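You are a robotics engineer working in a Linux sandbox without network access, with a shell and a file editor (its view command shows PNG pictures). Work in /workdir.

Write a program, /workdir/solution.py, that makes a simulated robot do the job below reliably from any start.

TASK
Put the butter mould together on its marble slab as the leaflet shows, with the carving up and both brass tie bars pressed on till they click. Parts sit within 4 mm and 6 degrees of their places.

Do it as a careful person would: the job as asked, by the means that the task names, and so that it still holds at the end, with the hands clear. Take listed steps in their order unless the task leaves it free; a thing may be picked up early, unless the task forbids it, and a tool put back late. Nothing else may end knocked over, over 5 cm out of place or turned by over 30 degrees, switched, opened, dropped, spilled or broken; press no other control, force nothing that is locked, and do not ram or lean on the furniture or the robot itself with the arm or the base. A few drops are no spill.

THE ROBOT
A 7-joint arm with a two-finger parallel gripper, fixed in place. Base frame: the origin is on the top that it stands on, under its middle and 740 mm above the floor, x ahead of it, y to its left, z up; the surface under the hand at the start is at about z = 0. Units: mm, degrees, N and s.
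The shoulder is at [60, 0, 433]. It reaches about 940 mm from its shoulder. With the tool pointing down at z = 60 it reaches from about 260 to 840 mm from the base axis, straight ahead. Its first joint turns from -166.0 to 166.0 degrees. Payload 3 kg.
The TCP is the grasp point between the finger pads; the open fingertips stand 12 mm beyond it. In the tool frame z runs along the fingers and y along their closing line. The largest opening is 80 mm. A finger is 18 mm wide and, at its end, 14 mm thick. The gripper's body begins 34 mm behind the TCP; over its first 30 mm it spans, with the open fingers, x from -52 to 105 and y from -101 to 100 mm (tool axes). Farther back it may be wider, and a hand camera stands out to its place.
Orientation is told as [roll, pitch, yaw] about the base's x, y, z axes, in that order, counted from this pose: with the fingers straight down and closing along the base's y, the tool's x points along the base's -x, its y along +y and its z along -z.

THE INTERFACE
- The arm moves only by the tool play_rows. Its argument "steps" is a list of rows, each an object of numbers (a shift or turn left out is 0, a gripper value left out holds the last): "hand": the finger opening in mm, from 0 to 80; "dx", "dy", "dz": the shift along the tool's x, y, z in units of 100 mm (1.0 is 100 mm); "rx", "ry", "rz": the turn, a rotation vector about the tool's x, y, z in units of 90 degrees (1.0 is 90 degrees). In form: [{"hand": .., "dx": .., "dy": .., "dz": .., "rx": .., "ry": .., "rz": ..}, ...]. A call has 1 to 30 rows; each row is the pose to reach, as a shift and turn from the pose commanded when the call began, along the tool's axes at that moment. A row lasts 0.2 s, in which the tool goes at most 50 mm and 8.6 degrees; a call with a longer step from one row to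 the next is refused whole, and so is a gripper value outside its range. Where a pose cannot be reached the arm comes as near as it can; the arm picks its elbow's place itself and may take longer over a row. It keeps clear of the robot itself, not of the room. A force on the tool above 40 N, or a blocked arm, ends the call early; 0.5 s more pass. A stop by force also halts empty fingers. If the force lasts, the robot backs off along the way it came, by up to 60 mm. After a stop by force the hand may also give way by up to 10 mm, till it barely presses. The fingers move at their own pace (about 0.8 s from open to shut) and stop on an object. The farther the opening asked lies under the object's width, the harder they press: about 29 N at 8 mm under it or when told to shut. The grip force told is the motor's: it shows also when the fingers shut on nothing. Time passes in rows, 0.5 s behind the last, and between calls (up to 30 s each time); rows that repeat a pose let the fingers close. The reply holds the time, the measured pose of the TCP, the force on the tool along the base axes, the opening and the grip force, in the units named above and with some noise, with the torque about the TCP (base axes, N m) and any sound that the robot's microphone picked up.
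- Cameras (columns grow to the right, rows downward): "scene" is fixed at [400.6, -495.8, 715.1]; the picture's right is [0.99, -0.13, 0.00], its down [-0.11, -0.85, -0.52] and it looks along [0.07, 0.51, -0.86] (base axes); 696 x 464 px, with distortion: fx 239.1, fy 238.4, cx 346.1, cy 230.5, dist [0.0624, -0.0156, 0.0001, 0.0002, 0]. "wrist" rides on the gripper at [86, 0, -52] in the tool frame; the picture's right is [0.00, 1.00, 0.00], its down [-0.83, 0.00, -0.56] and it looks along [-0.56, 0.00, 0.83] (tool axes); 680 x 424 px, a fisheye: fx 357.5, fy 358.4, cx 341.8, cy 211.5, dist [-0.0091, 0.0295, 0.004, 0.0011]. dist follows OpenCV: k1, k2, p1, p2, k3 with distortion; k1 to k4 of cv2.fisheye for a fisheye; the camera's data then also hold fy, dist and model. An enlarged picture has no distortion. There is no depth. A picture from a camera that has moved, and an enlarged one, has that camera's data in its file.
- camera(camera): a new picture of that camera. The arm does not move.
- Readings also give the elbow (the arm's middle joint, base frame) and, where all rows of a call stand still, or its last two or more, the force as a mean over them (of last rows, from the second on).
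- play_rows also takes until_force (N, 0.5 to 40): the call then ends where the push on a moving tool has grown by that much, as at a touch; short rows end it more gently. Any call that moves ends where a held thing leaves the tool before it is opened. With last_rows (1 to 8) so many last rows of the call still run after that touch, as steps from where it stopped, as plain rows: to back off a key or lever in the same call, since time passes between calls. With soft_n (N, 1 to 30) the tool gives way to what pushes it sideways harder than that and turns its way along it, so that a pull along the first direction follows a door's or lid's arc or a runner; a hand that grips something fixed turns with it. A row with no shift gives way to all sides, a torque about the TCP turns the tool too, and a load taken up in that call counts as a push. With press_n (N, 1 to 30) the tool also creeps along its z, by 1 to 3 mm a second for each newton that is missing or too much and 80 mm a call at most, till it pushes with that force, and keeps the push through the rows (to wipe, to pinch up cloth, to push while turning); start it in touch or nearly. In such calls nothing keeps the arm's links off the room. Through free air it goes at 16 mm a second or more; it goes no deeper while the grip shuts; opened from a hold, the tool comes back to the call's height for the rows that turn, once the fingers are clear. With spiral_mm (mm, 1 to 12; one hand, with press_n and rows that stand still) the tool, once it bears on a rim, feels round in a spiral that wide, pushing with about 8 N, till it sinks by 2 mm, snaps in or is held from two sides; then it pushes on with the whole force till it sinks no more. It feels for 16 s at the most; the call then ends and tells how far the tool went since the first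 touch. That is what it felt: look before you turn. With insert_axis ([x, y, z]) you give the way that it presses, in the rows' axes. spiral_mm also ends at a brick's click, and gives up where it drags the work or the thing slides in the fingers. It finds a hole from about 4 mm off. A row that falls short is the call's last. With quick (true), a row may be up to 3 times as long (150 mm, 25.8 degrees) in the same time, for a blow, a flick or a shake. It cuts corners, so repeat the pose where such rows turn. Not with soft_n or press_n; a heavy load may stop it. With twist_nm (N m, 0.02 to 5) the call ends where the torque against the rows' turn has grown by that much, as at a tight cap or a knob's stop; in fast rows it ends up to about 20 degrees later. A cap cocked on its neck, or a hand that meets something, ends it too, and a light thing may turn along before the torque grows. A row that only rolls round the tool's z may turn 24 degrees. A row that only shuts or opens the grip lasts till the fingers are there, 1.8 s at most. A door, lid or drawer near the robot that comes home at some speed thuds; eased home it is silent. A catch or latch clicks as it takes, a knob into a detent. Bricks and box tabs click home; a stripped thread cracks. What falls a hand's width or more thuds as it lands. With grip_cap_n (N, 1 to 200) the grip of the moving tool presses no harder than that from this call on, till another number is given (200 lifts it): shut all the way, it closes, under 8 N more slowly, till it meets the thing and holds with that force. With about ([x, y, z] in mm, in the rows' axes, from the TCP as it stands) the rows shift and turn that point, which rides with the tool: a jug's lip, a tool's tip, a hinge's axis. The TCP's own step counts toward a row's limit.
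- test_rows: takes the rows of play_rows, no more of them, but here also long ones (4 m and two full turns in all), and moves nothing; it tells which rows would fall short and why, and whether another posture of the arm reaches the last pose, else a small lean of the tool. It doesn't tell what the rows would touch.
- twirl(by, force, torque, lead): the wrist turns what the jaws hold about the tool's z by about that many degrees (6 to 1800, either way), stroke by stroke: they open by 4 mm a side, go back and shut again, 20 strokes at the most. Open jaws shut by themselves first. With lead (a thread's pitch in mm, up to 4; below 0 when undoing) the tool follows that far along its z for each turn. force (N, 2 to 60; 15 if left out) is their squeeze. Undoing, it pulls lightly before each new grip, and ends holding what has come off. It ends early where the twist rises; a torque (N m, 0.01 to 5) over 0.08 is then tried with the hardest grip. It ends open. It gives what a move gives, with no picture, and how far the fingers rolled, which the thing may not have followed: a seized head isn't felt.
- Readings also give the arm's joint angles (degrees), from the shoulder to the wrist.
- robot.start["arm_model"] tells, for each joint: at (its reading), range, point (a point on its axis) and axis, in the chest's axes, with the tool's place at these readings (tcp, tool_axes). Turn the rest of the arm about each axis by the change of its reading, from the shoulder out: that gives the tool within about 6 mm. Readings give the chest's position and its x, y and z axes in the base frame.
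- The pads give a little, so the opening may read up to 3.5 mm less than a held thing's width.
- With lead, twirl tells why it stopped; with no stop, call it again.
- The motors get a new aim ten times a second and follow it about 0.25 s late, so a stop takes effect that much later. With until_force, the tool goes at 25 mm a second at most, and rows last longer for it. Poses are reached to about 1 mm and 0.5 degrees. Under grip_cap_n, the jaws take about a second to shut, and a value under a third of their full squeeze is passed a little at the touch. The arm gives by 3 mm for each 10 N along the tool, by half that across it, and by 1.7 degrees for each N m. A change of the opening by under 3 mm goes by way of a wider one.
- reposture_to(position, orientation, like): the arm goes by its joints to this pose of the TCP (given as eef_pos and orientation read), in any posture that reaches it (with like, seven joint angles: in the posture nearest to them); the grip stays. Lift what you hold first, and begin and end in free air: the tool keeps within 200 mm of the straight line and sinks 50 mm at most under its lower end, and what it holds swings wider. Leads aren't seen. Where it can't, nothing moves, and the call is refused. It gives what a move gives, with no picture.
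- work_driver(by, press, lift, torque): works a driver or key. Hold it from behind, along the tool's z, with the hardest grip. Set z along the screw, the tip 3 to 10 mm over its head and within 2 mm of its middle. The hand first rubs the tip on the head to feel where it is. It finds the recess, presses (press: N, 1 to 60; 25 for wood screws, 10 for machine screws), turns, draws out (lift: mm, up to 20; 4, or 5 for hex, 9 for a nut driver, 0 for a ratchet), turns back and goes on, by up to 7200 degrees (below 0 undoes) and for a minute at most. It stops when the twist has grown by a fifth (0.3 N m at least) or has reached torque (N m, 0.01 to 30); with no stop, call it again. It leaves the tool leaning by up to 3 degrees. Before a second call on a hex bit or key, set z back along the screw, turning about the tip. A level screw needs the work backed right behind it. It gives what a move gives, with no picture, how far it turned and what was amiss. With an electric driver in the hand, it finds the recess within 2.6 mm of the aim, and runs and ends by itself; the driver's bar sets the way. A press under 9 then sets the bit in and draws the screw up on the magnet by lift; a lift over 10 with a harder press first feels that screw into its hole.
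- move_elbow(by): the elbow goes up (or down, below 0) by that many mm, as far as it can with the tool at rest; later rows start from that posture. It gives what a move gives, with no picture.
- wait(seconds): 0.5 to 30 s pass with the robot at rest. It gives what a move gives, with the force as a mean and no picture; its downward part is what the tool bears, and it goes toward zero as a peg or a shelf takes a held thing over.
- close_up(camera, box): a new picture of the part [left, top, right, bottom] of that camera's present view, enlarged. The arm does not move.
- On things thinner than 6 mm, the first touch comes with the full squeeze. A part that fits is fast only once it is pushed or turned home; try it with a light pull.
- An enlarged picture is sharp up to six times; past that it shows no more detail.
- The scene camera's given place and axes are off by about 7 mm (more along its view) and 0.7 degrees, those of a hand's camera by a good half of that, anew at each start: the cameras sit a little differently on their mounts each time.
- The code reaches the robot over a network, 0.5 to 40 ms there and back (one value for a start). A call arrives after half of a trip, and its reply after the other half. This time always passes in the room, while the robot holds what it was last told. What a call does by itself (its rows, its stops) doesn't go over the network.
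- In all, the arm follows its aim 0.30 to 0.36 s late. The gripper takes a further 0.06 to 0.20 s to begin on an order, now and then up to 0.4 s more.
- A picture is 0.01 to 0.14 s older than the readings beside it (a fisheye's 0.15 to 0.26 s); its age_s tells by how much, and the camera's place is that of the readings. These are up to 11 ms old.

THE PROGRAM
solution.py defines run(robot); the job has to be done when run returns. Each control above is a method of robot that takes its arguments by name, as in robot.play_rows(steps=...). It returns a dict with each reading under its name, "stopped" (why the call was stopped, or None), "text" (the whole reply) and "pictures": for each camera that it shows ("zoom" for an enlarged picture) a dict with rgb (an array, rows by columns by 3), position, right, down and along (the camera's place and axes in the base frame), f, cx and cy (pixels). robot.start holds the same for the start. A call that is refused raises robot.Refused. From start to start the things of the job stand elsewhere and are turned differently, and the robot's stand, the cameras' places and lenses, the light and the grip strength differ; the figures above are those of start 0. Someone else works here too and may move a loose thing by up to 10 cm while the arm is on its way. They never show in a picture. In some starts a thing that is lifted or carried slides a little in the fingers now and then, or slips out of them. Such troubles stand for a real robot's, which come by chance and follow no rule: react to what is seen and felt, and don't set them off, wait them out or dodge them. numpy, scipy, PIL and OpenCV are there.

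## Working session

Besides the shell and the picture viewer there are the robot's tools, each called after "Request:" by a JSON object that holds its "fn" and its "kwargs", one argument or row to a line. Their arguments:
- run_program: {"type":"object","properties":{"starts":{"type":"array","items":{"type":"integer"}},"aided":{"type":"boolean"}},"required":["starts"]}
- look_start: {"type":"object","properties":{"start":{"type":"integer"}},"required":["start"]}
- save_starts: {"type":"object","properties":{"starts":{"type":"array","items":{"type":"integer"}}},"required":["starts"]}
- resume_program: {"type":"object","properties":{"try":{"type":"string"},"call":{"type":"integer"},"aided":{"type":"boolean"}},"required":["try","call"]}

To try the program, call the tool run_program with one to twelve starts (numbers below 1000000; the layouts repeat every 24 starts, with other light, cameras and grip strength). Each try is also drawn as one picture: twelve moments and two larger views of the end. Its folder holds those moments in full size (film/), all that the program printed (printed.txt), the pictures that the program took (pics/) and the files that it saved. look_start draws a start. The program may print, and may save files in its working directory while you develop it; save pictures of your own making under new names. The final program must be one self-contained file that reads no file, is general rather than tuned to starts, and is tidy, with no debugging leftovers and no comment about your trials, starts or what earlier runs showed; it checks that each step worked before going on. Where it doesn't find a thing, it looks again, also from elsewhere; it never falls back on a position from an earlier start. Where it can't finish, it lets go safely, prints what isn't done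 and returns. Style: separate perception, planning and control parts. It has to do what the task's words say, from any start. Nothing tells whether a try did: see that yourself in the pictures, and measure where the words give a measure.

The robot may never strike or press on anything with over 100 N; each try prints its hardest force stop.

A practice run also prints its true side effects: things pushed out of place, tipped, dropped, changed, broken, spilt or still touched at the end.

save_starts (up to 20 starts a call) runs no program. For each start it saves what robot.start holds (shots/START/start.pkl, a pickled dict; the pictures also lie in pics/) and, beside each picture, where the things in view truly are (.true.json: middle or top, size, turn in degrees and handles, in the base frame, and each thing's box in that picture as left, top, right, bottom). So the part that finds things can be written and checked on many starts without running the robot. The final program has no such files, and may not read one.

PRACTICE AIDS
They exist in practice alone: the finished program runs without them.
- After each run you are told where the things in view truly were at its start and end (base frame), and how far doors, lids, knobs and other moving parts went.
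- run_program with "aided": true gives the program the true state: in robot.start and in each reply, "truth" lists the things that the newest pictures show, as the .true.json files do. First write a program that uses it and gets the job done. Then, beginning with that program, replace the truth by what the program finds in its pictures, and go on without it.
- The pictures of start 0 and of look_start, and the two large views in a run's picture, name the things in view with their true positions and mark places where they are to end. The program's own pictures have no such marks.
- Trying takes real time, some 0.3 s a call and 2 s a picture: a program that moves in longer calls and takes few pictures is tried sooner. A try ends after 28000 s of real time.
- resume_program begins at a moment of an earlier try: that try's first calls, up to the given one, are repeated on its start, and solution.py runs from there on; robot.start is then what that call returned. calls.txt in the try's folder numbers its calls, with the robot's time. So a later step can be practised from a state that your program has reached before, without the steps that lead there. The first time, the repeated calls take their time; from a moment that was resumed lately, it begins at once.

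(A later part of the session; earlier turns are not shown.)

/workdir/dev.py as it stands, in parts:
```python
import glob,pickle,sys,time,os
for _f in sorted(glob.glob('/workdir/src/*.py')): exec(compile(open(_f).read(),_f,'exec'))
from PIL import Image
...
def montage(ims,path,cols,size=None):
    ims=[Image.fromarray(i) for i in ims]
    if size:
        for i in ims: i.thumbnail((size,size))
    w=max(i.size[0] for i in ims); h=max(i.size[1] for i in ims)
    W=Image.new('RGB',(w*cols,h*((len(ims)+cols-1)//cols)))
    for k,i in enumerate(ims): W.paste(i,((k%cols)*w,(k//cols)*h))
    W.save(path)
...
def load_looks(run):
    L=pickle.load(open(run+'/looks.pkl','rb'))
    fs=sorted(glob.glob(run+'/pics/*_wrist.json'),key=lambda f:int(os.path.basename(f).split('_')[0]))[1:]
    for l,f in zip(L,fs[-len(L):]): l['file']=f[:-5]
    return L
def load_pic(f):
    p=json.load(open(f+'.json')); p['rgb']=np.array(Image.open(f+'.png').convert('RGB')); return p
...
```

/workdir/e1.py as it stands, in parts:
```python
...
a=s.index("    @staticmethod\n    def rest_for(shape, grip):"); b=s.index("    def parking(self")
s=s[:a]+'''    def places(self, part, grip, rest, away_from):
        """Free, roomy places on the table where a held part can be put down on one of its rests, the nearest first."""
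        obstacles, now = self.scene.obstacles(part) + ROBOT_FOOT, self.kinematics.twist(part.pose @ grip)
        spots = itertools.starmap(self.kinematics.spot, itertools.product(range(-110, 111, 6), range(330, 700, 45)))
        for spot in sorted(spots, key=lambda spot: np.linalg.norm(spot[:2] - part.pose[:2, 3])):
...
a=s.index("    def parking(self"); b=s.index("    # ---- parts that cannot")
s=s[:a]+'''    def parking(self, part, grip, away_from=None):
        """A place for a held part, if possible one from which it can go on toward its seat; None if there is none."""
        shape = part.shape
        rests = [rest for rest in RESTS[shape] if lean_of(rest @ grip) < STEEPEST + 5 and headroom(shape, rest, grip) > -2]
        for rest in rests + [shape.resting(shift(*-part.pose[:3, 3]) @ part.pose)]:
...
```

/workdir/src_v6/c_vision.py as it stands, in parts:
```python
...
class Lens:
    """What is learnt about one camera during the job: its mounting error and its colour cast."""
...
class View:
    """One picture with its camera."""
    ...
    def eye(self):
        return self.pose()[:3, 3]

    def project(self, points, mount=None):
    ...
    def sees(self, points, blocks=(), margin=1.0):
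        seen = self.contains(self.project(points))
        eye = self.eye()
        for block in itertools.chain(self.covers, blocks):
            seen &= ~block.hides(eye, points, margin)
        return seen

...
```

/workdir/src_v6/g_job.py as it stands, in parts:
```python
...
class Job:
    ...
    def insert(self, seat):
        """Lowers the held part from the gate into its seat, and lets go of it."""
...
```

Request:
{"fn": "run_program", "kwargs": {
  "starts": [120,121,122,123,124,125,126,127,128,129,130,131]
}}

```text
start 120: the program ran to its end; ended at 788 s after 443 calls; force stops 0; side effects: none; picture: runs/035_start120/film.png
truly, at the start (base frame, mm): marble slab middle [324.0, 112.0, 43.0], turned 135.0 degrees; carved plate middle [229.0, -33.0, 8.0], turned -141.0 degrees; grooved side board middle [574.0, 355.0, 32.0], turned 138.0 degrees; dark end board middle [507.0, 280.0, 32.0], turned -132.0 degrees; grooved side board middle [539.0, 316.0, 32.0], turned 138.0 degrees; dark end board middle [478.0, 247.0, 32.0], turned -132.0 degrees; butter press middle [386.0, -247.0, 37.0], turned 66.0 degrees; brass tie bar middle [180.0, -217.0, 8.0], turned -162.0 degrees; brass tie bar middle [108.0, -327.0, 8.0], turned 56.0 degrees; board stand middle [526.0, 301.0, 9.0], turned -132.0 degrees; butter mould leaflet middle [627.0, -67.0, 133.0], turned -127.0 degrees
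truly, at the end (base frame, mm): marble slab middle [323.0, 112.0, 43.0], turned 135.0 degrees; carved plate middle [323.0, 112.0, 32.0], turned -45.0 degrees; grooved side board middle [350.0, 140.0, 50.0], turned 135.0 degrees; dark end board middle [281.0, 154.0, 50.0], turned 136.0 degrees; grooved side board middle [296.0, 84.0, 50.0], turned -45.0 degrees; dark end board middle [365.0, 69.0, 50.0], turned 136.0 degrees; butter press middle [322.0, 112.0, 77.0], turned 135.0 degrees; brass tie bar middle [376.0, 59.0, 84.0], turned 136.0 degrees; brass tie bar middle [270.0, 165.0, 84.0], turned 136.0 degrees; board stand middle [527.0, 302.0, 9.0], turned -132.0 degrees; butter mould leaflet middle [627.0, -67.0, 133.0], turned -127.0 degrees
Trying again: the tie bar slipped out of the fingers
The butter mould is put together.

start 121: the program ran to its end; ended at 1090 s after 569 calls; force stops 1, the hardest at 40 N; side effects: none; picture: runs/035_start121/film.png
truly, at the start (base frame, mm): marble slab middle [250.0, 252.0, 43.0], turned -145.0 degrees; carved plate middle [216.0, 39.0, 8.0], turned -68.0 degrees; grooved side board middle [223.0, 685.0, 26.0], turned 0.0 degrees; dark end board middle [266.0, 463.0, 32.0], turned -87.0 degrees; grooved side board middle [465.0, 646.0, 26.0], turned 64.0 degrees; dark end board middle [268.0, 419.0, 32.0], turned -87.0 degrees; butter press middle [321.0, 38.0, 37.0], turned -100.0 degrees; brass tie bar middle [491.0, -26.0, 8.0], turned -62.0 degrees; brass tie bar middle [368.0, -87.0, 8.0], turned -145.0 degrees; board stand middle [265.0, 491.0, 9.0], turned -87.0 degrees
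truly, at the end (base frame, mm): marble slab middle [250.0, 251.0, 43.0], turned -144.0 degrees; carved plate middle [250.0, 252.0, 32.0], turned 36.0 degrees; grooved side board middle [226.0, 282.0, 50.0], turned -144.0 degrees; dark end board middle [298.0, 286.0, 50.0], turned -145.0 degrees; grooved side board middle [272.0, 219.0, 50.0], turned 36.0 degrees; dark end board middle [201.0, 217.0, 50.0], turned -144.0 degrees; butter press middle [250.0, 250.0, 77.0], turned -144.0 degrees; brass tie bar middle [189.0, 207.0, 84.0], turned -144.0 degrees; brass tie bar middle [311.0, 295.0, 84.0], turned 36.0 degrees; butter mould leaflet middle [537.0, 278.0, 133.0], turned -99.0 degrees; board stand middle [265.0, 493.0, 9.0], turned -88.0 degrees
Trying again: the butter press slipped out of the fingers
Trying again: the tie bar did not go in
Trying again: the butter press slipped out of the fingers
Trying again: the butter press did not go in
The butter mould is put together.

start 122: the program ran to its end; ended at 645 s after 395 calls; force stops 0; side effects: none; picture: runs/035_start122/film.png
truly, at the start (base frame, mm): marble slab middle [242.0, 528.0, 43.0], turned -177.0 degrees; carved plate middle [135.0, 333.0, 8.0], turned -76.0 degrees; grooved side board middle [175.0, 815.0, 32.0], turned -178.0 degrees; dark end board middle [178.0, 715.0, 32.0], turned -88.0 degrees; grooved side board middle [177.0, 763.0, 32.0], turned -178.0 degrees; dark end board middle [180.0, 671.0, 32.0], turned -88.0 degrees; butter press middle [365.0, 210.0, 37.0], turned 167.0 degrees; brass tie bar middle [359.0, 339.0, 8.0], turned -108.0 degrees; brass tie bar middle [297.0, 103.0, 8.0], turned 119.0 degrees; butter mould leaflet middle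 [534.0, 486.0, 133.0], turned -87.0 degrees
truly, at the end (base frame, mm): marble slab middle [242.0, 527.0, 43.0], turned -177.0 degrees; grooved side board middle [239.0, 566.0, 50.0], turned -177.0 degrees; dark end board middle [182.0, 523.0, 50.0], turned 4.0 degrees; grooved side board middle [244.0, 488.0, 50.0], turned 3.0 degrees; dark end board middle [301.0, 530.0, 50.0], turned -177.0 degrees; butter press middle [241.0, 526.0, 77.0], turned -177.0 degrees; brass tie bar middle [316.0, 531.0, 84.0], turned -177.0 degrees; brass tie bar middle [167.0, 524.0, 84.0], turned -177.0 degrees; butter mould leaflet middle [534.0, 486.0, 133.0], turned -87.0 degrees; board stand middle [177.0, 750.0, 9.0], turned -89.0 degrees
Trying again: the end board is no longer at its place
The butter mould is put together.

start 123: the program ran to its end; ended at 627 s after 384 calls; force stops 0; side effects: none; picture: runs/035_start123/film.png
truly, at the start (base frame, mm): marble slab middle [407.0, 249.0, 43.0], turned -2.0 degrees; carved plate middle [596.0, 167.0, 8.0], turned -11.0 degrees; grooved side board middle [351.0, 373.0, 26.0], turned -168.0 degrees; dark end board middle [203.0, 280.0, 32.0], turned 0.0 degrees; grooved side board middle [29.0, 329.0, 26.0], turned -99.0 degrees; dark end board middle [247.0, 280.0, 32.0], turned 0.0 degrees; butter press middle [639.0, 327.0, 37.0], turned 15.0 degrees; brass tie bar middle [785.0, 317.0, 8.0], turned 158.0 degrees; brass tie bar middle [866.0, 83.0, 8.0], turned 60.0 degrees
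truly, at the end (base frame, mm): marble slab middle [407.0, 249.0, 43.0], turned -2.0 degrees; carved plate middle [406.0, 249.0, 32.0], turned -2.0 degrees; grooved side board middle [405.0, 209.0, 50.0], turned -2.0 degrees; dark end board middle [346.0, 251.0, 50.0], turned -1.0 degrees; grooved side board middle [408.0, 288.0, 50.0], turned 178.0 degrees; dark end board middle [466.0, 245.0, 50.0], turned -2.0 degrees; butter press middle [406.0, 248.0, 77.0], turned -2.0 degrees; brass tie bar middle [332.0, 252.0, 84.0], turned 178.0 degrees; brass tie bar middle [482.0, 246.0, 84.0], turned 178.0 degrees; board stand middle [174.0, 280.0, 9.0], turned 0.0 degrees; butter mould leaflet middle [374.0, 535.0, 133.0], turned 1.0 degrees
The butter mould is put together.

start 124: the program ran to its end; ended at 665 s after 406 calls; force stops 0; side effects: none; picture: runs/035_start124/film.png
truly, at the start (base frame, mm): marble slab middle [347.0, 88.0, 43.0], turned -67.0 degrees; carved plate middle [245.0, -92.0, 8.0], turned -42.0 degrees; grooved side board middle [594.0, 296.0, 32.0], turned 170.0 degrees; dark end board middle [577.0, 198.0, 32.0], turned -100.0 degrees; grooved side board middle [585.0, 245.0, 32.0], turned 170.0 degrees; dark end board middle [569.0, 154.0, 32.0], turned -100.0 degrees; butter press middle [216.0, -226.0, 37.0], turned 176.0 degrees; brass tie bar middle [306.0, -394.0, 8.0], turned -139.0 degrees; brass tie bar middle [19.0, -229.0, 8.0], turned -131.0 degrees; board stand middle [582.0, 225.0, 9.0], turned -100.0 degrees
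truly, at the end (base frame, mm): marble slab middle [392.0, 66.0, 43.0], turned -64.0 degrees; carved plate middle [392.0, 66.0, 32.0], turned 116.0 degrees; grooved side board middle [427.0, 84.0, 50.0], turned 116.0 degrees; dark end board middle [417.0, 11.0, 50.0], turned -64.0 degrees; grooved side board middle [357.0, 49.0, 50.0], turned -64.0 degrees; dark end board middle [366.0, 120.0, 50.0], turned -64.0 degrees; butter press middle [394.0, 65.0, 77.0], turned -64.0 degrees; brass tie bar middle [360.0, 134.0, 84.0], turned -64.0 degrees; brass tie bar middle [425.0, -1.0, 84.0], turned -64.0 degrees; butter mould leaflet middle [616.0, -110.0, 133.0], turned -141.0 degrees; board stand middle [582.0, 225.0, 9.0], turned -100.0 degrees
Trying again: the slab was not seen at its place
The butter mould is put together.

start 125: the program ran to its end; ended at 604 s after 375 calls; force stops 0; side effects: none; picture: runs/035_start125/film.png
truly, at the start (base frame, mm): marble slab middle [417.0, 114.0, 43.0], turned 152.0 degrees; carved plate middle [255.0, 16.0, 8.0], turned -157.0 degrees; grooved side board middle [515.0, 331.0, 26.0], turned 31.0 degrees; dark end board middle [684.0, 163.0, 32.0], turned -123.0 degrees; grooved side board middle [725.0, 452.0, 26.0], turned 113.0 degrees; dark end board middle [660.0, 126.0, 32.0], turned -123.0 degrees; butter press middle [346.0, -146.0, 37.0], turned 13.0 degrees; brass tie bar middle [181.0, -170.0, 8.0], turned -67.0 degrees; brass tie bar middle [284.0, -264.0, 8.0], turned 55.0 degrees
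truly, at the end (base frame, mm): marble slab middle [416.0, 114.0, 43.0], turned 152.0 degrees; carved plate middle [416.0, 113.0, 32.0], turned -28.0 degrees; grooved side board middle [398.0, 79.0, 50.0], turned -28.0 degrees; dark end board middle [363.0, 141.0, 50.0], turned 152.0 degrees; grooved side board middle [435.0, 148.0, 50.0], turned 152.0 degrees; dark end board middle [469.0, 85.0, 50.0], turned 151.0 degrees; butter press middle [417.0, 114.0, 77.0], turned 152.0 degrees; brass tie bar middle [483.0, 79.0, 84.0], turned -28.0 degrees; brass tie bar middle [350.0, 149.0, 84.0], turned 152.0 degrees; butter mould leaflet middle [590.0, -195.0, 133.0], turned -144.0 degrees; board stand middle [700.0, 187.0, 9.0], turned -123.0 degrees
The butter mould is put together.

start 126: the program ran to its end; ended at 771 s after 446 calls; force stops 0; side effects: none; picture: runs/035_start126/film.png
truly, at the start (base frame, mm): marble slab middle [347.0, -46.0, 43.0], turned -51.0 degrees; carved plate middle [371.0, -286.0, 8.0], turned -179.0 degrees; grooved side board middle [834.0, -289.0, 26.0], turned 145.0 degrees; dark end board middle [587.0, -270.0, 32.0], turned 158.0 degrees; grooved side board middle [790.0, -123.0, 26.0], turned -17.0 degrees; dark end board middle [547.0, -254.0, 32.0], turned 158.0 degrees; butter press middle [181.0, -265.0, 37.0], turned 148.0 degrees; brass tie bar middle [32.0, -175.0, 8.0], turned 164.0 degrees; brass tie bar middle [58.0, -345.0, 8.0], turned -133.0 degrees
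truly, at the end (base frame, mm): marble slab middle [347.0, -46.0, 43.0], turned -51.0 degrees; grooved side board middle [317.0, -71.0, 50.0], turned -51.0 degrees; dark end board middle [310.0, 1.0, 50.0], turned 130.0 degrees; grooved side board middle [377.0, -21.0, 50.0], turned 129.0 degrees; dark end board middle [385.0, -92.0, 50.0], turned 130.0 degrees; butter press middle [347.0, -46.0, 77.0], turned 129.0 degrees; brass tie bar middle [300.0, 12.0, 84.0], turned -50.0 degrees; brass tie bar middle [394.0, -104.0, 84.0], turned -50.0 degrees; board stand middle [609.0, -280.0, 9.0], turned 157.0 degrees
Trying again: the fingers missed the carved plate
The butter mould is put together.

start 127: the program ran to its end; ended at 825 s after 471 calls; force stops 0; side effects: none; picture: runs/035_start127/film.png
truly, at the start (base frame, mm): marble slab middle [410.0, 144.0, 43.0], turned -36.0 degrees; carved plate middle [252.0, 30.0, 8.0], turned -116.0 degrees; grooved side board middle [839.0, 259.0, 26.0], turned 153.0 degrees; dark end board middle [581.0, 269.0, 32.0], turned -140.0 degrees; grooved side board middle [617.0, 300.0, 32.0], turned 130.0 degrees; dark end board middle [547.0, 241.0, 32.0], turned -140.0 degrees; butter press middle [372.0, -103.0, 37.0], turned -121.0 degrees; brass tie bar middle [277.0, -237.0, 8.0], turned -111.0 degrees; brass tie bar middle [97.0, -314.0, 8.0], turned -123.0 degrees; board stand middle [602.0, 287.0, 9.0], turned -140.0 degrees
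truly, at the end (base frame, mm): marble slab middle [409.0, 144.0, 43.0], turned -36.0 degrees; carved plate middle [409.0, 144.0, 32.0], turned -36.0 degrees; grooved side board middle [432.0, 175.0, 50.0], turned 144.0 degrees; dark end board middle [361.0, 179.0, 50.0], turned 144.0 degrees; grooved side board middle [386.0, 112.0, 50.0], turned -36.0 degrees; dark end board middle [457.0, 108.0, 50.0], turned 144.0 degrees; butter press middle [409.0, 143.0, 77.0], turned -37.0 degrees; brass tie bar middle [470.0, 99.0, 84.0], turned -36.0 degrees; brass tie bar middle [349.0, 188.0, 84.0], turned -36.0 degrees; board stand middle [601.0, 286.0, 9.0], turned -140.0 degrees; butter mould leaflet middle [652.0, -131.0, 133.0], turned -130.0 degrees
Trying again: the end board slipped out of the fingers
Trying again: the end board slipped out of the fingers
The butter mould is put together.

start 128: the program ran to its end; ended at 716 s after 411 calls; force stops 0; side effects: none; picture: runs/035_start128/film.png
truly, at the start (base frame, mm): marble slab middle [230.0, 491.0, 43.0], turned -89.0 degrees; carved plate middle [379.0, 367.0, 8.0], turned -95.0 degrees; grooved side board middle [237.0, 805.0, 32.0], turned -167.0 degrees; dark end board middle [260.0, 708.0, 32.0], turned -77.0 degrees; grooved side board middle [374.0, 596.0, 26.0], turned -105.0 degrees; dark end board middle [270.0, 665.0, 32.0], turned -77.0 degrees; butter press middle [349.0, 70.0, 37.0], turned -122.0 degrees; brass tie bar middle [461.0, 166.0, 8.0], turned 98.0 degrees; brass tie bar middle [204.0, 264.0, 8.0], turned 104.0 degrees; board stand middle [253.0, 735.0, 9.0], turned -77.0 degrees
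truly, at the end (base frame, mm): marble slab middle [230.0, 491.0, 43.0], turned -89.0 degrees; carved plate middle [231.0, 491.0, 32.0], turned -89.0 degrees; grooved side board middle [270.0, 492.0, 50.0], turned 91.0 degrees; dark end board middle [233.0, 431.0, 50.0], turned -89.0 degrees; grooved side board middle [192.0, 490.0, 50.0], turned -89.0 degrees; dark end board middle [230.0, 551.0, 50.0], turned 91.0 degrees; butter press middle [231.0, 490.0, 77.0], turned -89.0 degrees; brass tie bar middle [229.0, 566.0, 84.0], turned -89.0 degrees; brass tie bar middle [232.0, 416.0, 84.0], turned 92.0 degrees; board stand middle [253.0, 737.0, 9.0], turned -77.0 degrees; butter mould leaflet middle [557.0, 431.0, 133.0], turned -97.0 degrees
Trying again: the fingers missed the tie bar
The butter mould is put together.

start 129: the program ran to its end; ended at 660 s after 395 calls; force stops 0; side effects: none; picture: runs/035_start129/film.png
truly, at the start (base frame, mm): marble slab middle [407.0, 115.0, 43.0], turned -136.0 degrees; carved plate middle [334.0, -92.0, 8.0], turned -175.0 degrees; grooved side board middle [775.0, 316.0, 26.0], turned -56.0 degrees; dark end board middle [649.0, 184.0, 32.0], turned -114.0 degrees; grooved side board middle [551.0, 287.0, 26.0], turned -153.0 degrees; dark end board middle [630.0, 144.0, 32.0], turned -114.0 degrees; butter press middle [313.0, -278.0, 37.0], turned -154.0 degrees; brass tie bar middle [231.0, -188.0, 8.0], turned 143.0 degrees; brass tie bar middle [89.0, -252.0, 8.0], turned 39.0 degrees; butter mould leaflet middle [614.0, -113.0, 133.0], turned -136.0 degrees
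truly, at the end (base frame, mm): marble slab middle [407.0, 115.0, 43.0], turned -136.0 degrees; carved plate middle [408.0, 115.0, 32.0], turned -137.0 degrees; grooved side board middle [435.0, 87.0, 50.0], turned 44.0 degrees; dark end board middle [451.0, 156.0, 50.0], turned 44.0 degrees; grooved side board middle [380.0, 143.0, 50.0], turned -136.0 degrees; dark end board middle [365.0, 73.0, 50.0], turned 45.0 degrees; butter press middle [408.0, 116.0, 77.0], turned -137.0 degrees; brass tie bar middle [461.0, 167.0, 84.0], turned -136.0 degrees; brass tie bar middle [353.0, 63.0, 84.0], turned -136.0 degrees; butter mould leaflet middle [614.0, -113.0, 133.0], turned -136.0 degrees; board stand middle [659.0, 207.0, 9.0], turned -114.0 degrees
The butter mould is put together.

start 130: the program ran to its end; ended at 1032 s after 556 calls; force stops 0; side effects: none; picture: runs/035_start130/film.png
truly, at the start (base frame, mm): marble slab middle [224.0, 322.0, 43.0], turned -170.0 degrees; carved plate middle [195.0, 87.0, 8.0], turned -72.0 degrees; grooved side board middle [373.0, 370.0, 26.0], turned -90.0 degrees; dark end board middle [263.0, 502.0, 32.0], turned -85.0 degrees; grooved side board middle [221.0, 702.0, 26.0], turned 157.0 degrees; dark end board middle [267.0, 458.0, 32.0], turned -85.0 degrees; butter press middle [362.0, 158.0, 37.0], turned -86.0 degrees; brass tie bar middle [324.0, 15.0, 8.0], turned 75.0 degrees; brass tie bar middle [269.0, -121.0, 8.0], turned -46.0 degrees; board stand middle [260.0, 530.0, 9.0], turned -85.0 degrees
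truly, at the end (base frame, mm): marble slab middle [224.0, 321.0, 43.0], turned -170.0 degrees; carved plate middle [224.0, 321.0, 32.0], turned 10.0 degrees; grooved side board middle [217.0, 359.0, 50.0], turned -170.0 degrees; dark end board middle [166.0, 309.0, 50.0], turned -171.0 degrees; grooved side board middle [231.0, 282.0, 50.0], turned 10.0 degrees; dark end board middle [284.0, 331.0, 50.0], turned -170.0 degrees; butter press middle [225.0, 321.0, 77.0], turned 10.0 degrees; brass tie bar middle [150.0, 307.0, 84.0], turned 10.0 degrees; brass tie bar middle [298.0, 335.0, 84.0], turned 10.0 degrees; board stand middle [260.0, 530.0, 9.0], turned -85.0 degrees; butter mould leaflet middle [556.0, 192.0, 133.0], turned -88.0 degrees
Trying again: the tie bar slipped out of the fingers
The butter mould is put together.

start 131: the program ran to its end; ended at 1274 s after 689 calls; force stops 0; side effects: none; picture: runs/035_start131/film.png
truly, at the start (base frame, mm): marble slab middle [490.0, 190.0, 43.0], turned -126.0 degrees; carved plate middle [200.0, 9.0, 8.0], turned 135.0 degrees; grooved side board middle [806.0, 423.0, 32.0], turned 137.0 degrees; dark end board middle [737.0, 351.0, 32.0], turned -133.0 degrees; grooved side board middle [519.0, 492.0, 26.0], turned 59.0 degrees; dark end board middle [707.0, 319.0, 32.0], turned -133.0 degrees; butter press middle [358.0, 16.0, 37.0], turned -144.0 degrees; brass tie bar middle [338.0, -141.0, 8.0], turned 6.0 degrees; brass tie bar middle [284.0, 125.0, 8.0], turned -65.0 degrees
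truly, at the end (base frame, mm): marble slab middle [490.0, 190.0, 43.0], turned -126.0 degrees; grooved side board middle [459.0, 214.0, 50.0], turned -126.0 degrees; dark end board middle [527.0, 238.0, 50.0], turned -127.0 degrees; grooved side board middle [522.0, 167.0, 50.0], turned 54.0 degrees; dark end board middle [456.0, 142.0, 50.0], turned -126.0 degrees; butter press middle [490.0, 190.0, 77.0], turned -126.0 degrees; brass tie bar middle [535.0, 251.0, 84.0], turned 54.0 degrees; brass tie bar middle [446.0, 130.0, 84.0], turned 54.0 degrees; butter mould leaflet middle [725.0, 27.0, 133.0], turned -149.0 degrees; board stand middle [776.0, 389.0, 9.0], turned -135.0 degrees
Trying again: the side board did not go in
Trying again: the tie bar slipped out of the fingers
Trying again: the tie bar did not go in
The butter mould is put together.
```

```bash
cd /workdir && ls runs/035_start120/film | head -20; cat > chk.py <<'E'
import sys,glob,json,os
import numpy as np,cv2
from PIL import Image
sys.path.insert(0,'/workdir')
from dev import *
# last wrist picture, and the last one before the press goes in, cropped round the slab
def pics(run): return sorted(glob.glob(run+'/pics/*_wrist.json'),key=lambda f:int(os.path.basename(f).split('_')[0]))
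ims=[]
for arg in sys.argv[1:]:
    run,x,y=arg.split(':'); c=np.array([float(x),float(y),45.]); fs=pics('runs/'+run); row=[]
    def crop(f):
        v=View(load_pic(f[:-5]),Lens(),[]); d=np.linalg.norm(v.eye()-c)
        if not v.sees(c[None],margin=10)[0] or d>420: return None
        q=v.project(c[None])[0]; R=int(357*120/d); M=np.float32([[100/R,0,100-q[0]*100/R],[0,100/R,100-q[1]*100/R]])
        return cv2.warpAffine(v.rgb.astype(np.uint8),M*1.5,(300,300))
    cs=[i for i in map(crop,fs[len(fs)//3:]) if i is not None]
    mid=cs[len(cs)//3]; last=cs[-2].copy(); cv2.putText(last,run[4:],(4,18),0,0.6,(255,255,0),2); ims+=[last,mid]
montage(ims,'v/a.png',6)
E
export OMP_NUM_THREADS=1; python3 chk.py 035_start120:323:112 035_start121:250:251 035_start122:242:527 035_start123:407:249 035_start124:392:66 035_start125:416:114 035_start126:347:-46 035_start127:409:144 035_start128:230:491 035_start129:407:115 035_start130:224:321 035_start131:490:190
```

```text
00_0s.png
01_36s.png
02_58s.png
03_102s.png
04_132s.png
05_185s.png
06_231s.png
07_323s.png
08_401s.png
09_578s.png
10_677s.png
11_788s.png
```

View /workdir/v/a.png

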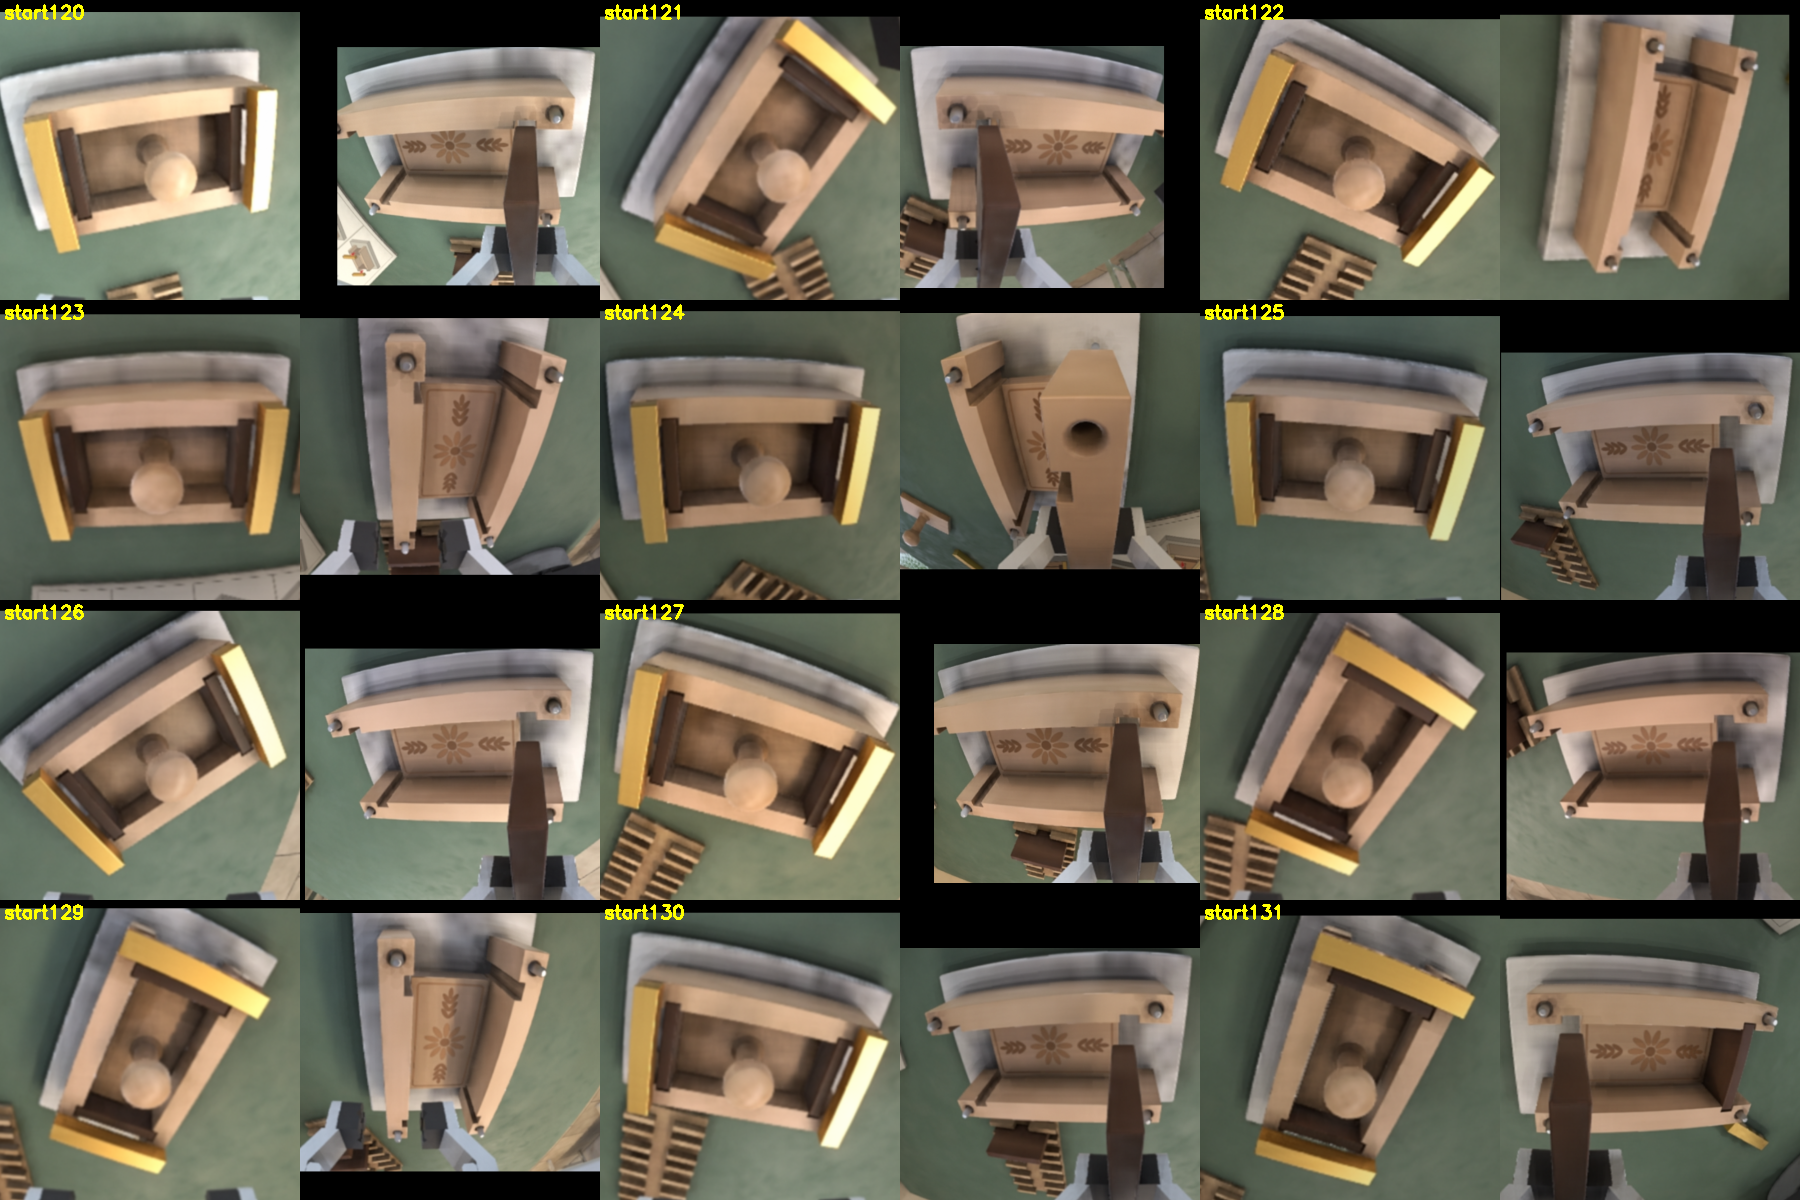

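Request:
{"fn": "run_program", "kwargs": {
  "starts": [132,133,134,135,136,137,138,139,140,141,142,143]
}}

```text
start 132: the program ran to its end; ended at 640 s after 383 calls; force stops 0; side effects: none; picture: runs/036_start132/film.png
truly, at the start (base frame, mm): marble slab middle [349.0, 98.0, 43.0], turned 152.0 degrees; carved plate middle [247.0, -73.0, 8.0], turned -116.0 degrees; grooved side board middle [815.0, 296.0, 26.0], turned 126.0 degrees; dark end board middle [596.0, 188.0, 32.0], turned -127.0 degrees; grooved side board middle [625.0, 226.0, 32.0], turned 143.0 degrees; dark end board middle [570.0, 152.0, 32.0], turned -127.0 degrees; butter press middle [335.0, -149.0, 37.0], turned -134.0 degrees; brass tie bar middle [308.0, -265.0, 8.0], turned 47.0 degrees; brass tie bar middle [179.0, -201.0, 8.0], turned -131.0 degrees; board stand middle [613.0, 210.0, 9.0], turned -127.0 degrees; butter mould leaflet middle [687.0, -105.0, 133.0], turned -124.0 degrees
truly, at the end (base frame, mm): marble slab middle [348.0, 98.0, 43.0], turned 152.0 degrees; carved plate middle [348.0, 98.0, 32.0], turned 151.0 degrees; grooved side board middle [367.0, 132.0, 50.0], turned 152.0 degrees; dark end board middle [296.0, 125.0, 50.0], turned 151.0 degrees; grooved side board middle [330.0, 63.0, 50.0], turned -28.0 degrees; dark end board middle [402.0, 69.0, 50.0], turned 151.0 degrees; butter press middle [349.0, 97.0, 77.0], turned -28.0 degrees; brass tie bar middle [282.0, 134.0, 84.0], turned 152.0 degrees; brass tie bar middle [414.0, 63.0, 84.0], turned -29.0 degrees; board stand middle [614.0, 210.0, 9.0], turned -127.0 degrees; butter mould leaflet middle [687.0, -105.0, 133.0], turned -124.0 degrees
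The butter mould is put together.

start 133: the program ran to its end; ended at 775 s after 460 calls; force stops 0; side effects: none; picture: runs/036_start133/film.png
truly, at the start (base frame, mm): marble slab middle [493.0, 222.0, 43.0], turned 131.0 degrees; carved plate middle [358.0, 100.0, 8.0], turned -115.0 degrees; grooved side board middle [736.0, 402.0, 32.0], turned 131.0 degrees; dark end board middle [660.0, 337.0, 32.0], turned -139.0 degrees; grooved side board middle [696.0, 368.0, 32.0], turned 131.0 degrees; dark end board middle [627.0, 308.0, 32.0], turned -139.0 degrees; butter press middle [420.0, -38.0, 37.0], turned 47.0 degrees; brass tie bar middle [251.0, -137.0, 8.0], turned -34.0 degrees; brass tie bar middle [352.0, -144.0, 8.0], turned -22.0 degrees; butter mould leaflet middle [668.0, -30.0, 133.0], turned -128.0 degrees
truly, at the end (base frame, mm): marble slab middle [493.0, 222.0, 43.0], turned 131.0 degrees; carved plate middle [494.0, 223.0, 32.0], turned -49.0 degrees; grooved side board middle [523.0, 248.0, 50.0], turned 131.0 degrees; dark end board middle [454.0, 267.0, 50.0], turned 131.0 degrees; grooved side board middle [464.0, 196.0, 50.0], turned -49.0 degrees; dark end board middle [532.0, 175.0, 50.0], turned 131.0 degrees; butter press middle [495.0, 221.0, 77.0], turned 131.0 degrees; brass tie bar middle [542.0, 165.0, 84.0], turned -49.0 degrees; brass tie bar middle [444.0, 279.0, 84.0], turned -49.0 degrees; butter mould leaflet middle [668.0, -30.0, 133.0], turned -128.0 degrees; board stand middle [683.0, 356.0, 9.0], turned -139.0 degrees
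Trying again: the fingers missed the tie bar
The butter mould is put together.

start 134: the program ran to its end; ended at 788 s after 447 calls; force stops 0; side effects: none; picture: runs/036_start134/film.png
truly, at the start (base frame, mm): marble slab middle [416.0, -126.0, 43.0], turned -76.0 degrees; carved plate middle [196.0, -47.0, 8.0], turned 179.0 degrees; grooved side board middle [755.0, -196.0, 32.0], turned 97.0 degrees; dark end board middle [656.0, -209.0, 32.0], turned -173.0 degrees; grooved side board middle [851.0, -155.0, 26.0], turned 93.0 degrees; dark end board middle [612.0, -215.0, 32.0], turned -173.0 degrees; butter press middle [146.0, -241.0, 37.0], turned -139.0 degrees; brass tie bar middle [275.0, -285.0, 8.0], turned 80.0 degrees; brass tie bar middle [31.0, -247.0, 8.0], turned -7.0 degrees; butter mould leaflet middle [387.0, -443.0, 133.0], turned 175.0 degrees
truly, at the end (base frame, mm): marble slab middle [416.0, -126.0, 43.0], turned -77.0 degrees; carved plate middle [416.0, -126.0, 32.0], turned -76.0 degrees; grooved side board middle [377.0, -136.0, 50.0], turned -77.0 degrees; dark end board middle [401.0, -68.0, 50.0], turned 104.0 degrees; grooved side board middle [453.0, -117.0, 50.0], turned 103.0 degrees; dark end board middle [428.0, -185.0, 50.0], turned 104.0 degrees; butter press middle [416.0, -127.0, 77.0], turned -76.0 degrees; brass tie bar middle [433.0, -199.0, 84.0], turned 103.0 degrees; brass tie bar middle [398.0, -53.0, 84.0], turned 104.0 degrees; butter mould leaflet middle [387.0, -443.0, 133.0], turned 175.0 degrees; board stand middle [685.0, -205.0, 9.0], turned -173.0 degrees
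The butter mould is put together.

start 135: the program ran to its end; ended at 722 s after 444 calls; force stops 0; side effects: none; picture: runs/036_start135/film.png
truly, at the start (base frame, mm): marble slab middle [576.0, 201.0, 43.0], turned -134.0 degrees; carved plate middle [363.0, 175.0, 8.0], turned -129.0 degrees; grooved side board middle [471.0, 387.0, 26.0], turned 1.0 degrees; dark end board middle [803.0, 294.0, 32.0], turned -132.0 degrees; grooved side board middle [684.0, 462.0, 26.0], turned 89.0 degrees; dark end board middle [774.0, 261.0, 32.0], turned -132.0 degrees; butter press middle [528.0, -118.0, 37.0], turned 130.0 degrees; brass tie bar middle [431.0, 20.0, 8.0], turned 131.0 degrees; brass tie bar middle [282.0, -45.0, 8.0], turned -100.0 degrees; butter mould leaflet middle [804.0, 10.0, 133.0], turned -140.0 degrees
truly, at the end (base frame, mm): marble slab middle [576.0, 201.0, 43.0], turned -134.0 degrees; carved plate middle [576.0, 202.0, 32.0], turned -134.0 degrees; grooved side board middle [605.0, 174.0, 50.0], turned 46.0 degrees; dark end board middle [619.0, 244.0, 50.0], turned -134.0 degrees; grooved side board middle [549.0, 228.0, 50.0], turned -134.0 degrees; dark end board middle [536.0, 158.0, 50.0], turned -134.0 degrees; butter press middle [578.0, 201.0, 77.0], turned -134.0 degrees; brass tie bar middle [524.0, 148.0, 84.0], turned -134.0 degrees; brass tie bar middle [629.0, 255.0, 84.0], turned 46.0 degrees; butter mould leaflet middle [804.0, 10.0, 133.0], turned -140.0 degrees; board stand middle [822.0, 314.0, 9.0], turned -132.0 degrees
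Trying again: the side board slipped out of the fingers
The butter mould is put together.

start 136: the program ran to its end; ended at 713 s after 430 calls; force stops 0; side effects: none; picture: runs/036_start136/film.png
truly, at the start (base frame, mm): marble slab middle [412.0, 293.0, 43.0], turned -41.0 degrees; carved plate middle [385.0, 27.0, 8.0], turned -162.0 degrees; grooved side board middle [715.0, 417.0, 32.0], turned 131.0 degrees; dark end board middle [640.0, 351.0, 32.0], turned -139.0 degrees; grooved side board middle [676.0, 382.0, 32.0], turned 131.0 degrees; dark end board middle [607.0, 322.0, 32.0], turned -139.0 degrees; butter press middle [332.0, -149.0, 37.0], turned -30.0 degrees; brass tie bar middle [195.0, -51.0, 8.0], turned 112.0 degrees; brass tie bar middle [273.0, 85.0, 8.0], turned 142.0 degrees; butter mould leaflet middle [704.0, 29.0, 133.0], turned -142.0 degrees
truly, at the end (base frame, mm): marble slab middle [412.0, 293.0, 43.0], turned -41.0 degrees; grooved side board middle [387.0, 263.0, 50.0], turned -41.0 degrees; dark end board middle [368.0, 332.0, 50.0], turned 139.0 degrees; grooved side board middle [438.0, 322.0, 50.0], turned 139.0 degrees; dark end board middle [458.0, 252.0, 50.0], turned -41.0 degrees; butter press middle [412.0, 292.0, 77.0], turned -41.0 degrees; brass tie bar middle [469.0, 243.0, 84.0], turned 139.0 degrees; brass tie bar middle [356.0, 342.0, 84.0], turned 139.0 degrees; board stand middle [660.0, 369.0, 9.0], turned -138.0 degrees; butter mould leaflet middle [704.0, 29.0, 133.0], turned -142.0 degrees
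The butter mould is put together.

start 137: the program ran to its end; ended at 930 s after 533 calls; force stops 0; side effects: none; picture: runs/036_start137/film.png
truly, at the start (base frame, mm): marble slab middle [314.0, 356.0, 43.0], turned 88.0 degrees; carved plate middle [249.0, 164.0, 8.0], turned -102.0 degrees; grooved side board middle [123.0, 740.0, 26.0], turned 168.0 degrees; dark end board middle [308.0, 585.0, 32.0], turned -94.0 degrees; grooved side board middle [154.0, 522.0, 26.0], turned -100.0 degrees; dark end board middle [305.0, 541.0, 32.0], turned -94.0 degrees; butter press middle [480.0, 90.0, 37.0], turned -59.0 degrees; brass tie bar middle [328.0, 168.0, 8.0], turned -174.0 degrees; brass tie bar middle [264.0, -94.0, 8.0], turned 87.0 degrees; butter mould leaflet middle [516.0, 447.0, 133.0], turned -87.0 degrees; board stand middle [310.0, 613.0, 9.0], turned -94.0 degrees
truly, at the end (base frame, mm): marble slab middle [265.0, 393.0, 43.0], turned 86.0 degrees; carved plate middle [265.0, 392.0, 32.0], turned -94.0 degrees; grooved side board middle [226.0, 395.0, 50.0], turned -94.0 degrees; dark end board middle [262.0, 333.0, 50.0], turned -94.0 degrees; grooved side board middle [305.0, 390.0, 50.0], turned 86.0 degrees; dark end board middle [270.0, 452.0, 50.0], turned -94.0 degrees; butter press middle [266.0, 393.0, 77.0], turned 87.0 degrees; brass tie bar middle [260.0, 318.0, 84.0], turned -94.0 degrees; brass tie bar middle [270.0, 467.0, 84.0], turned -94.0 degrees; butter mould leaflet middle [516.0, 447.0, 133.0], turned -86.0 degrees; board stand middle [310.0, 613.0, 9.0], turned -94.0 degrees
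Trying again: the hand was held up on its way
Trying again: the slab was not found again
Trying again: the carved plate slipped out of the fingers
Trying again: the butter press slipped out of the fingers
The butter mould is put together.

start 138: the program ran to its end; ended at 613 s after 374 calls; force stops 0; side effects: none; picture: runs/036_start138/film.png
truly, at the start (base frame, mm): marble slab middle [522.0, -238.0, 43.0], turned 91.0 degrees; carved plate middle [197.0, -220.0, 8.0], turned 176.0 degrees; grooved side board middle [833.0, -321.0, 32.0], turned 98.0 degrees; dark end board middle [734.0, -336.0, 32.0], turned -172.0 degrees; grooved side board middle [781.0, -329.0, 32.0], turned 98.0 degrees; dark end board middle [690.0, -342.0, 32.0], turned -172.0 degrees; butter press middle [267.0, -363.0, 37.0], turned -82.0 degrees; brass tie bar middle [180.0, -368.0, 8.0], turned 175.0 degrees; brass tie bar middle [9.0, -276.0, 8.0], turned 100.0 degrees; board stand middle [762.0, -332.0, 9.0], turned -172.0 degrees
truly, at the end (base frame, mm): marble slab middle [522.0, -238.0, 43.0], turned 91.0 degrees; grooved side board middle [561.0, -238.0, 50.0], turned 91.0 degrees; dark end board middle [521.0, -179.0, 50.0], turned 90.0 degrees; grooved side board middle [483.0, -238.0, 50.0], turned -89.0 degrees; dark end board middle [522.0, -299.0, 50.0], turned 90.0 degrees; butter press middle [522.0, -238.0, 77.0], turned -89.0 degrees; brass tie bar middle [523.0, -313.0, 84.0], turned -89.0 degrees; brass tie bar middle [521.0, -163.0, 84.0], turned 90.0 degrees; butter mould leaflet middle [519.0, -547.0, 133.0], turned -180.0 degrees; board stand middle [762.0, -332.0, 9.0], turned -172.0 degrees
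The butter mould is put together.

start 139: the program ran to its end; ended at 795 s after 430 calls; force stops 0; side effects: none; picture: runs/036_start139/film.png
truly, at the start (base frame, mm): marble slab middle [419.0, 53.0, 43.0], turned -128.0 degrees; carved plate middle [205.0, -8.0, 8.0], turned -124.0 degrees; grooved side board middle [287.0, 186.0, 26.0], turned -121.0 degrees; dark end board middle [563.0, 308.0, 32.0], turned -159.0 degrees; grooved side board middle [608.0, 326.0, 32.0], turned 111.0 degrees; dark end board middle [522.0, 292.0, 32.0], turned -159.0 degrees; butter press middle [318.0, -144.0, 37.0], turned -109.0 degrees; brass tie bar middle [154.0, -364.0, 8.0], turned 70.0 degrees; brass tie bar middle [48.0, -205.0, 8.0], turned -51.0 degrees; board stand middle [589.0, 318.0, 9.0], turned -159.0 degrees
truly, at the end (base frame, mm): marble slab middle [419.0, 53.0, 43.0], turned -128.0 degrees; carved plate middle [419.0, 52.0, 32.0], turned -128.0 degrees; grooved side board middle [388.0, 77.0, 50.0], turned -128.0 degrees; dark end board middle [456.0, 99.0, 50.0], turned -128.0 degrees; grooved side board middle [449.0, 28.0, 50.0], turned 52.0 degrees; dark end board middle [381.0, 5.0, 50.0], turned 51.0 degrees; butter press middle [420.0, 52.0, 77.0], turned 52.0 degrees; brass tie bar middle [372.0, -6.0, 84.0], turned 52.0 degrees; brass tie bar middle [465.0, 112.0, 84.0], turned -128.0 degrees; butter mould leaflet middle [593.0, -193.0, 133.0], turned -131.0 degrees; board stand middle [589.0, 318.0, 9.0], turned -159.0 degrees
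The butter mould is put together.

start 140: the program ran to its end; ended at 910 s after 515 calls; force stops 0; side effects: none; picture: runs/036_start140/film.png
truly, at the start (base frame, mm): marble slab middle [310.0, 43.0, 43.0], turned 135.0 degrees; carved plate middle [206.0, -138.0, 8.0], turned -97.0 degrees; grooved side board middle [448.0, 297.0, 32.0], turned 171.0 degrees; dark end board middle [432.0, 198.0, 32.0], turned -99.0 degrees; grooved side board middle [740.0, 228.0, 26.0], turned -6.0 degrees; dark end board middle [425.0, 155.0, 32.0], turned -99.0 degrees; butter press middle [83.0, -416.0, 37.0], turned -108.0 degrees; brass tie bar middle [241.0, -339.0, 8.0], turned -113.0 degrees; brass tie bar middle [100.0, -218.0, 8.0], turned -152.0 degrees; board stand middle [437.0, 226.0, 9.0], turned -99.0 degrees
truly, at the end (base frame, mm): marble slab middle [309.0, 42.0, 43.0], turned 135.0 degrees; carved plate middle [309.0, 42.0, 32.0], turned -45.0 degrees; grooved side board middle [281.0, 14.0, 50.0], turned -45.0 degrees; dark end board middle [266.0, 85.0, 50.0], turned -45.0 degrees; grooved side board middle [337.0, 70.0, 50.0], turned 135.0 degrees; dark end board middle [350.0, -1.0, 50.0], turned -45.0 degrees; butter press middle [308.0, 42.0, 77.0], turned -45.0 degrees; brass tie bar middle [362.0, -11.0, 84.0], turned -45.0 degrees; brass tie bar middle [256.0, 96.0, 84.0], turned -45.0 degrees; board stand middle [437.0, 226.0, 9.0], turned -99.0 degrees; butter mould leaflet middle [502.0, -219.0, 133.0], turned -125.0 degrees
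Trying again: the tie bar slipped out of the fingers
Trying again: the butter press slipped out of the fingers
The butter mould is put together.

start 141: the program ran to its end; ended at 741 s after 438 calls; force stops 0; side effects: none; picture: runs/036_start141/film.png
truly, at the start (base frame, mm): marble slab middle [202.0, 417.0, 43.0], turned -165.0 degrees; carved plate middle [222.0, 241.0, 8.0], turned -102.0 degrees; grooved side board middle [238.0, 819.0, 32.0], turned -160.0 degrees; dark end board middle [272.0, 725.0, 32.0], turned -70.0 degrees; grooved side board middle [269.0, 601.0, 26.0], turned 167.0 degrees; dark end board middle [287.0, 684.0, 32.0], turned -70.0 degrees; butter press middle [327.0, 225.0, 37.0], turned 89.0 degrees; brass tie bar middle [182.0, 116.0, 8.0], turned 117.0 degrees; brass tie bar middle [298.0, -23.0, 8.0], turned 52.0 degrees; butter mould leaflet middle [509.0, 446.0, 133.0], turned -94.0 degrees
truly, at the end (base frame, mm): marble slab middle [202.0, 416.0, 43.0], turned -165.0 degrees; carved plate middle [202.0, 416.0, 32.0], turned 15.0 degrees; grooved side board middle [191.0, 454.0, 50.0], turned -165.0 degrees; dark end board middle [144.0, 400.0, 50.0], turned -164.0 degrees; grooved side board middle [212.0, 378.0, 50.0], turned 15.0 degrees; dark end board middle [260.0, 431.0, 50.0], turned -164.0 degrees; butter press middle [203.0, 416.0, 77.0], turned -165.0 degrees; brass tie bar middle [274.0, 436.0, 84.0], turned -165.0 degrees; brass tie bar middle [130.0, 397.0, 84.0], turned -165.0 degrees; butter mould leaflet middle [509.0, 446.0, 133.0], turned -94.0 degrees; board stand middle [264.0, 748.0, 9.0], turned -71.0 degrees
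The butter mould is put together.

start 142: the program ran to its end; ended at 765 s after 450 calls; force stops 0; side effects: none; picture: runs/036_start142/film.png
truly, at the start (base frame, mm): marble slab middle [461.0, 103.0, 43.0], turned -134.0 degrees; carved plate middle [265.0, -26.0, 8.0], turned -134.0 degrees; grooved side board middle [814.0, 360.0, 26.0], turned 73.0 degrees; dark end board middle [628.0, 214.0, 32.0], turned -136.0 degrees; grooved side board middle [663.0, 247.0, 32.0], turned 134.0 degrees; dark end board middle [597.0, 183.0, 32.0], turned -136.0 degrees; butter press middle [328.0, -118.0, 37.0], turned -130.0 degrees; brass tie bar middle [199.0, -181.0, 8.0], turned 167.0 degrees; brass tie bar middle [177.0, -264.0, 8.0], turned -142.0 degrees; board stand middle [648.0, 233.0, 9.0], turned -136.0 degrees; butter mould leaflet middle [624.0, -153.0, 133.0], turned -149.0 degrees
truly, at the end (base frame, mm): marble slab middle [461.0, 103.0, 43.0], turned -134.0 degrees; carved plate middle [462.0, 103.0, 32.0], turned -134.0 degrees; grooved side board middle [433.0, 130.0, 50.0], turned -134.0 degrees; dark end board middle [421.0, 59.0, 50.0], turned -134.0 degrees; grooved side board middle [490.0, 76.0, 50.0], turned 46.0 degrees; dark end board middle [504.0, 146.0, 50.0], turned -134.0 degrees; butter press middle [461.0, 101.0, 77.0], turned -134.0 degrees; brass tie bar middle [513.0, 158.0, 84.0], turned -133.0 degrees; brass tie bar middle [410.0, 49.0, 84.0], turned 46.0 degrees; butter mould leaflet middle [624.0, -153.0, 133.0], turned -149.0 degrees; board stand middle [652.0, 237.0, 9.0], turned -135.0 degrees
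Trying again: the side board did not go in
The butter mould is put together.

start 143: the program ran to its end; ended at 633 s after 386 calls; force stops 0; side effects: none; picture: runs/036_start143/film.png
truly, at the start (base frame, mm): marble slab middle [240.0, 477.0, 43.0], turned -97.0 degrees; carved plate middle [126.0, 278.0, 8.0], turned -80.0 degrees; grooved side board middle [361.0, 606.0, 26.0], turned 91.0 degrees; dark end board middle [230.0, 715.0, 32.0], turned -103.0 degrees; grooved side board middle [241.0, 762.0, 32.0], turned 167.0 degrees; dark end board middle [220.0, 672.0, 32.0], turned -103.0 degrees; butter press middle [317.0, 261.0, 37.0], turned -94.0 degrees; brass tie bar middle [357.0, 96.0, 8.0], turned -2.0 degrees; brass tie bar middle [271.0, 25.0, 8.0], turned 87.0 degrees
truly, at the end (base frame, mm): marble slab middle [240.0, 477.0, 43.0], turned -97.0 degrees; grooved side board middle [279.0, 472.0, 50.0], turned 83.0 degrees; dark end board middle [233.0, 417.0, 50.0], turned -97.0 degrees; grooved side board middle [202.0, 482.0, 50.0], turned -97.0 degrees; dark end board middle [248.0, 536.0, 50.0], turned -97.0 degrees; butter press middle [240.0, 477.0, 77.0], turned -97.0 degrees; brass tie bar middle [231.0, 402.0, 84.0], turned 83.0 degrees; brass tie bar middle [250.0, 551.0, 84.0], turned -97.0 degrees; butter mould leaflet middle [526.0, 423.0, 133.0], turned -81.0 degrees; board stand middle [236.0, 741.0, 9.0], turned -103.0 degrees
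The butter mould is put together.
```

```bash
cd /workdir && export OMP_NUM_THREADS=1; python3 chk.py 036_start132:348:98 036_start133:493:222 036_start134:416:-126 036_start135:576:201 036_start136:412:293 036_start137:265:393 036_start138:522:-238 036_start139:419:53 036_start140:309:42 036_start141:202:416 036_start142:461:103 036_start143:240:477
```

```text
(no output)
```

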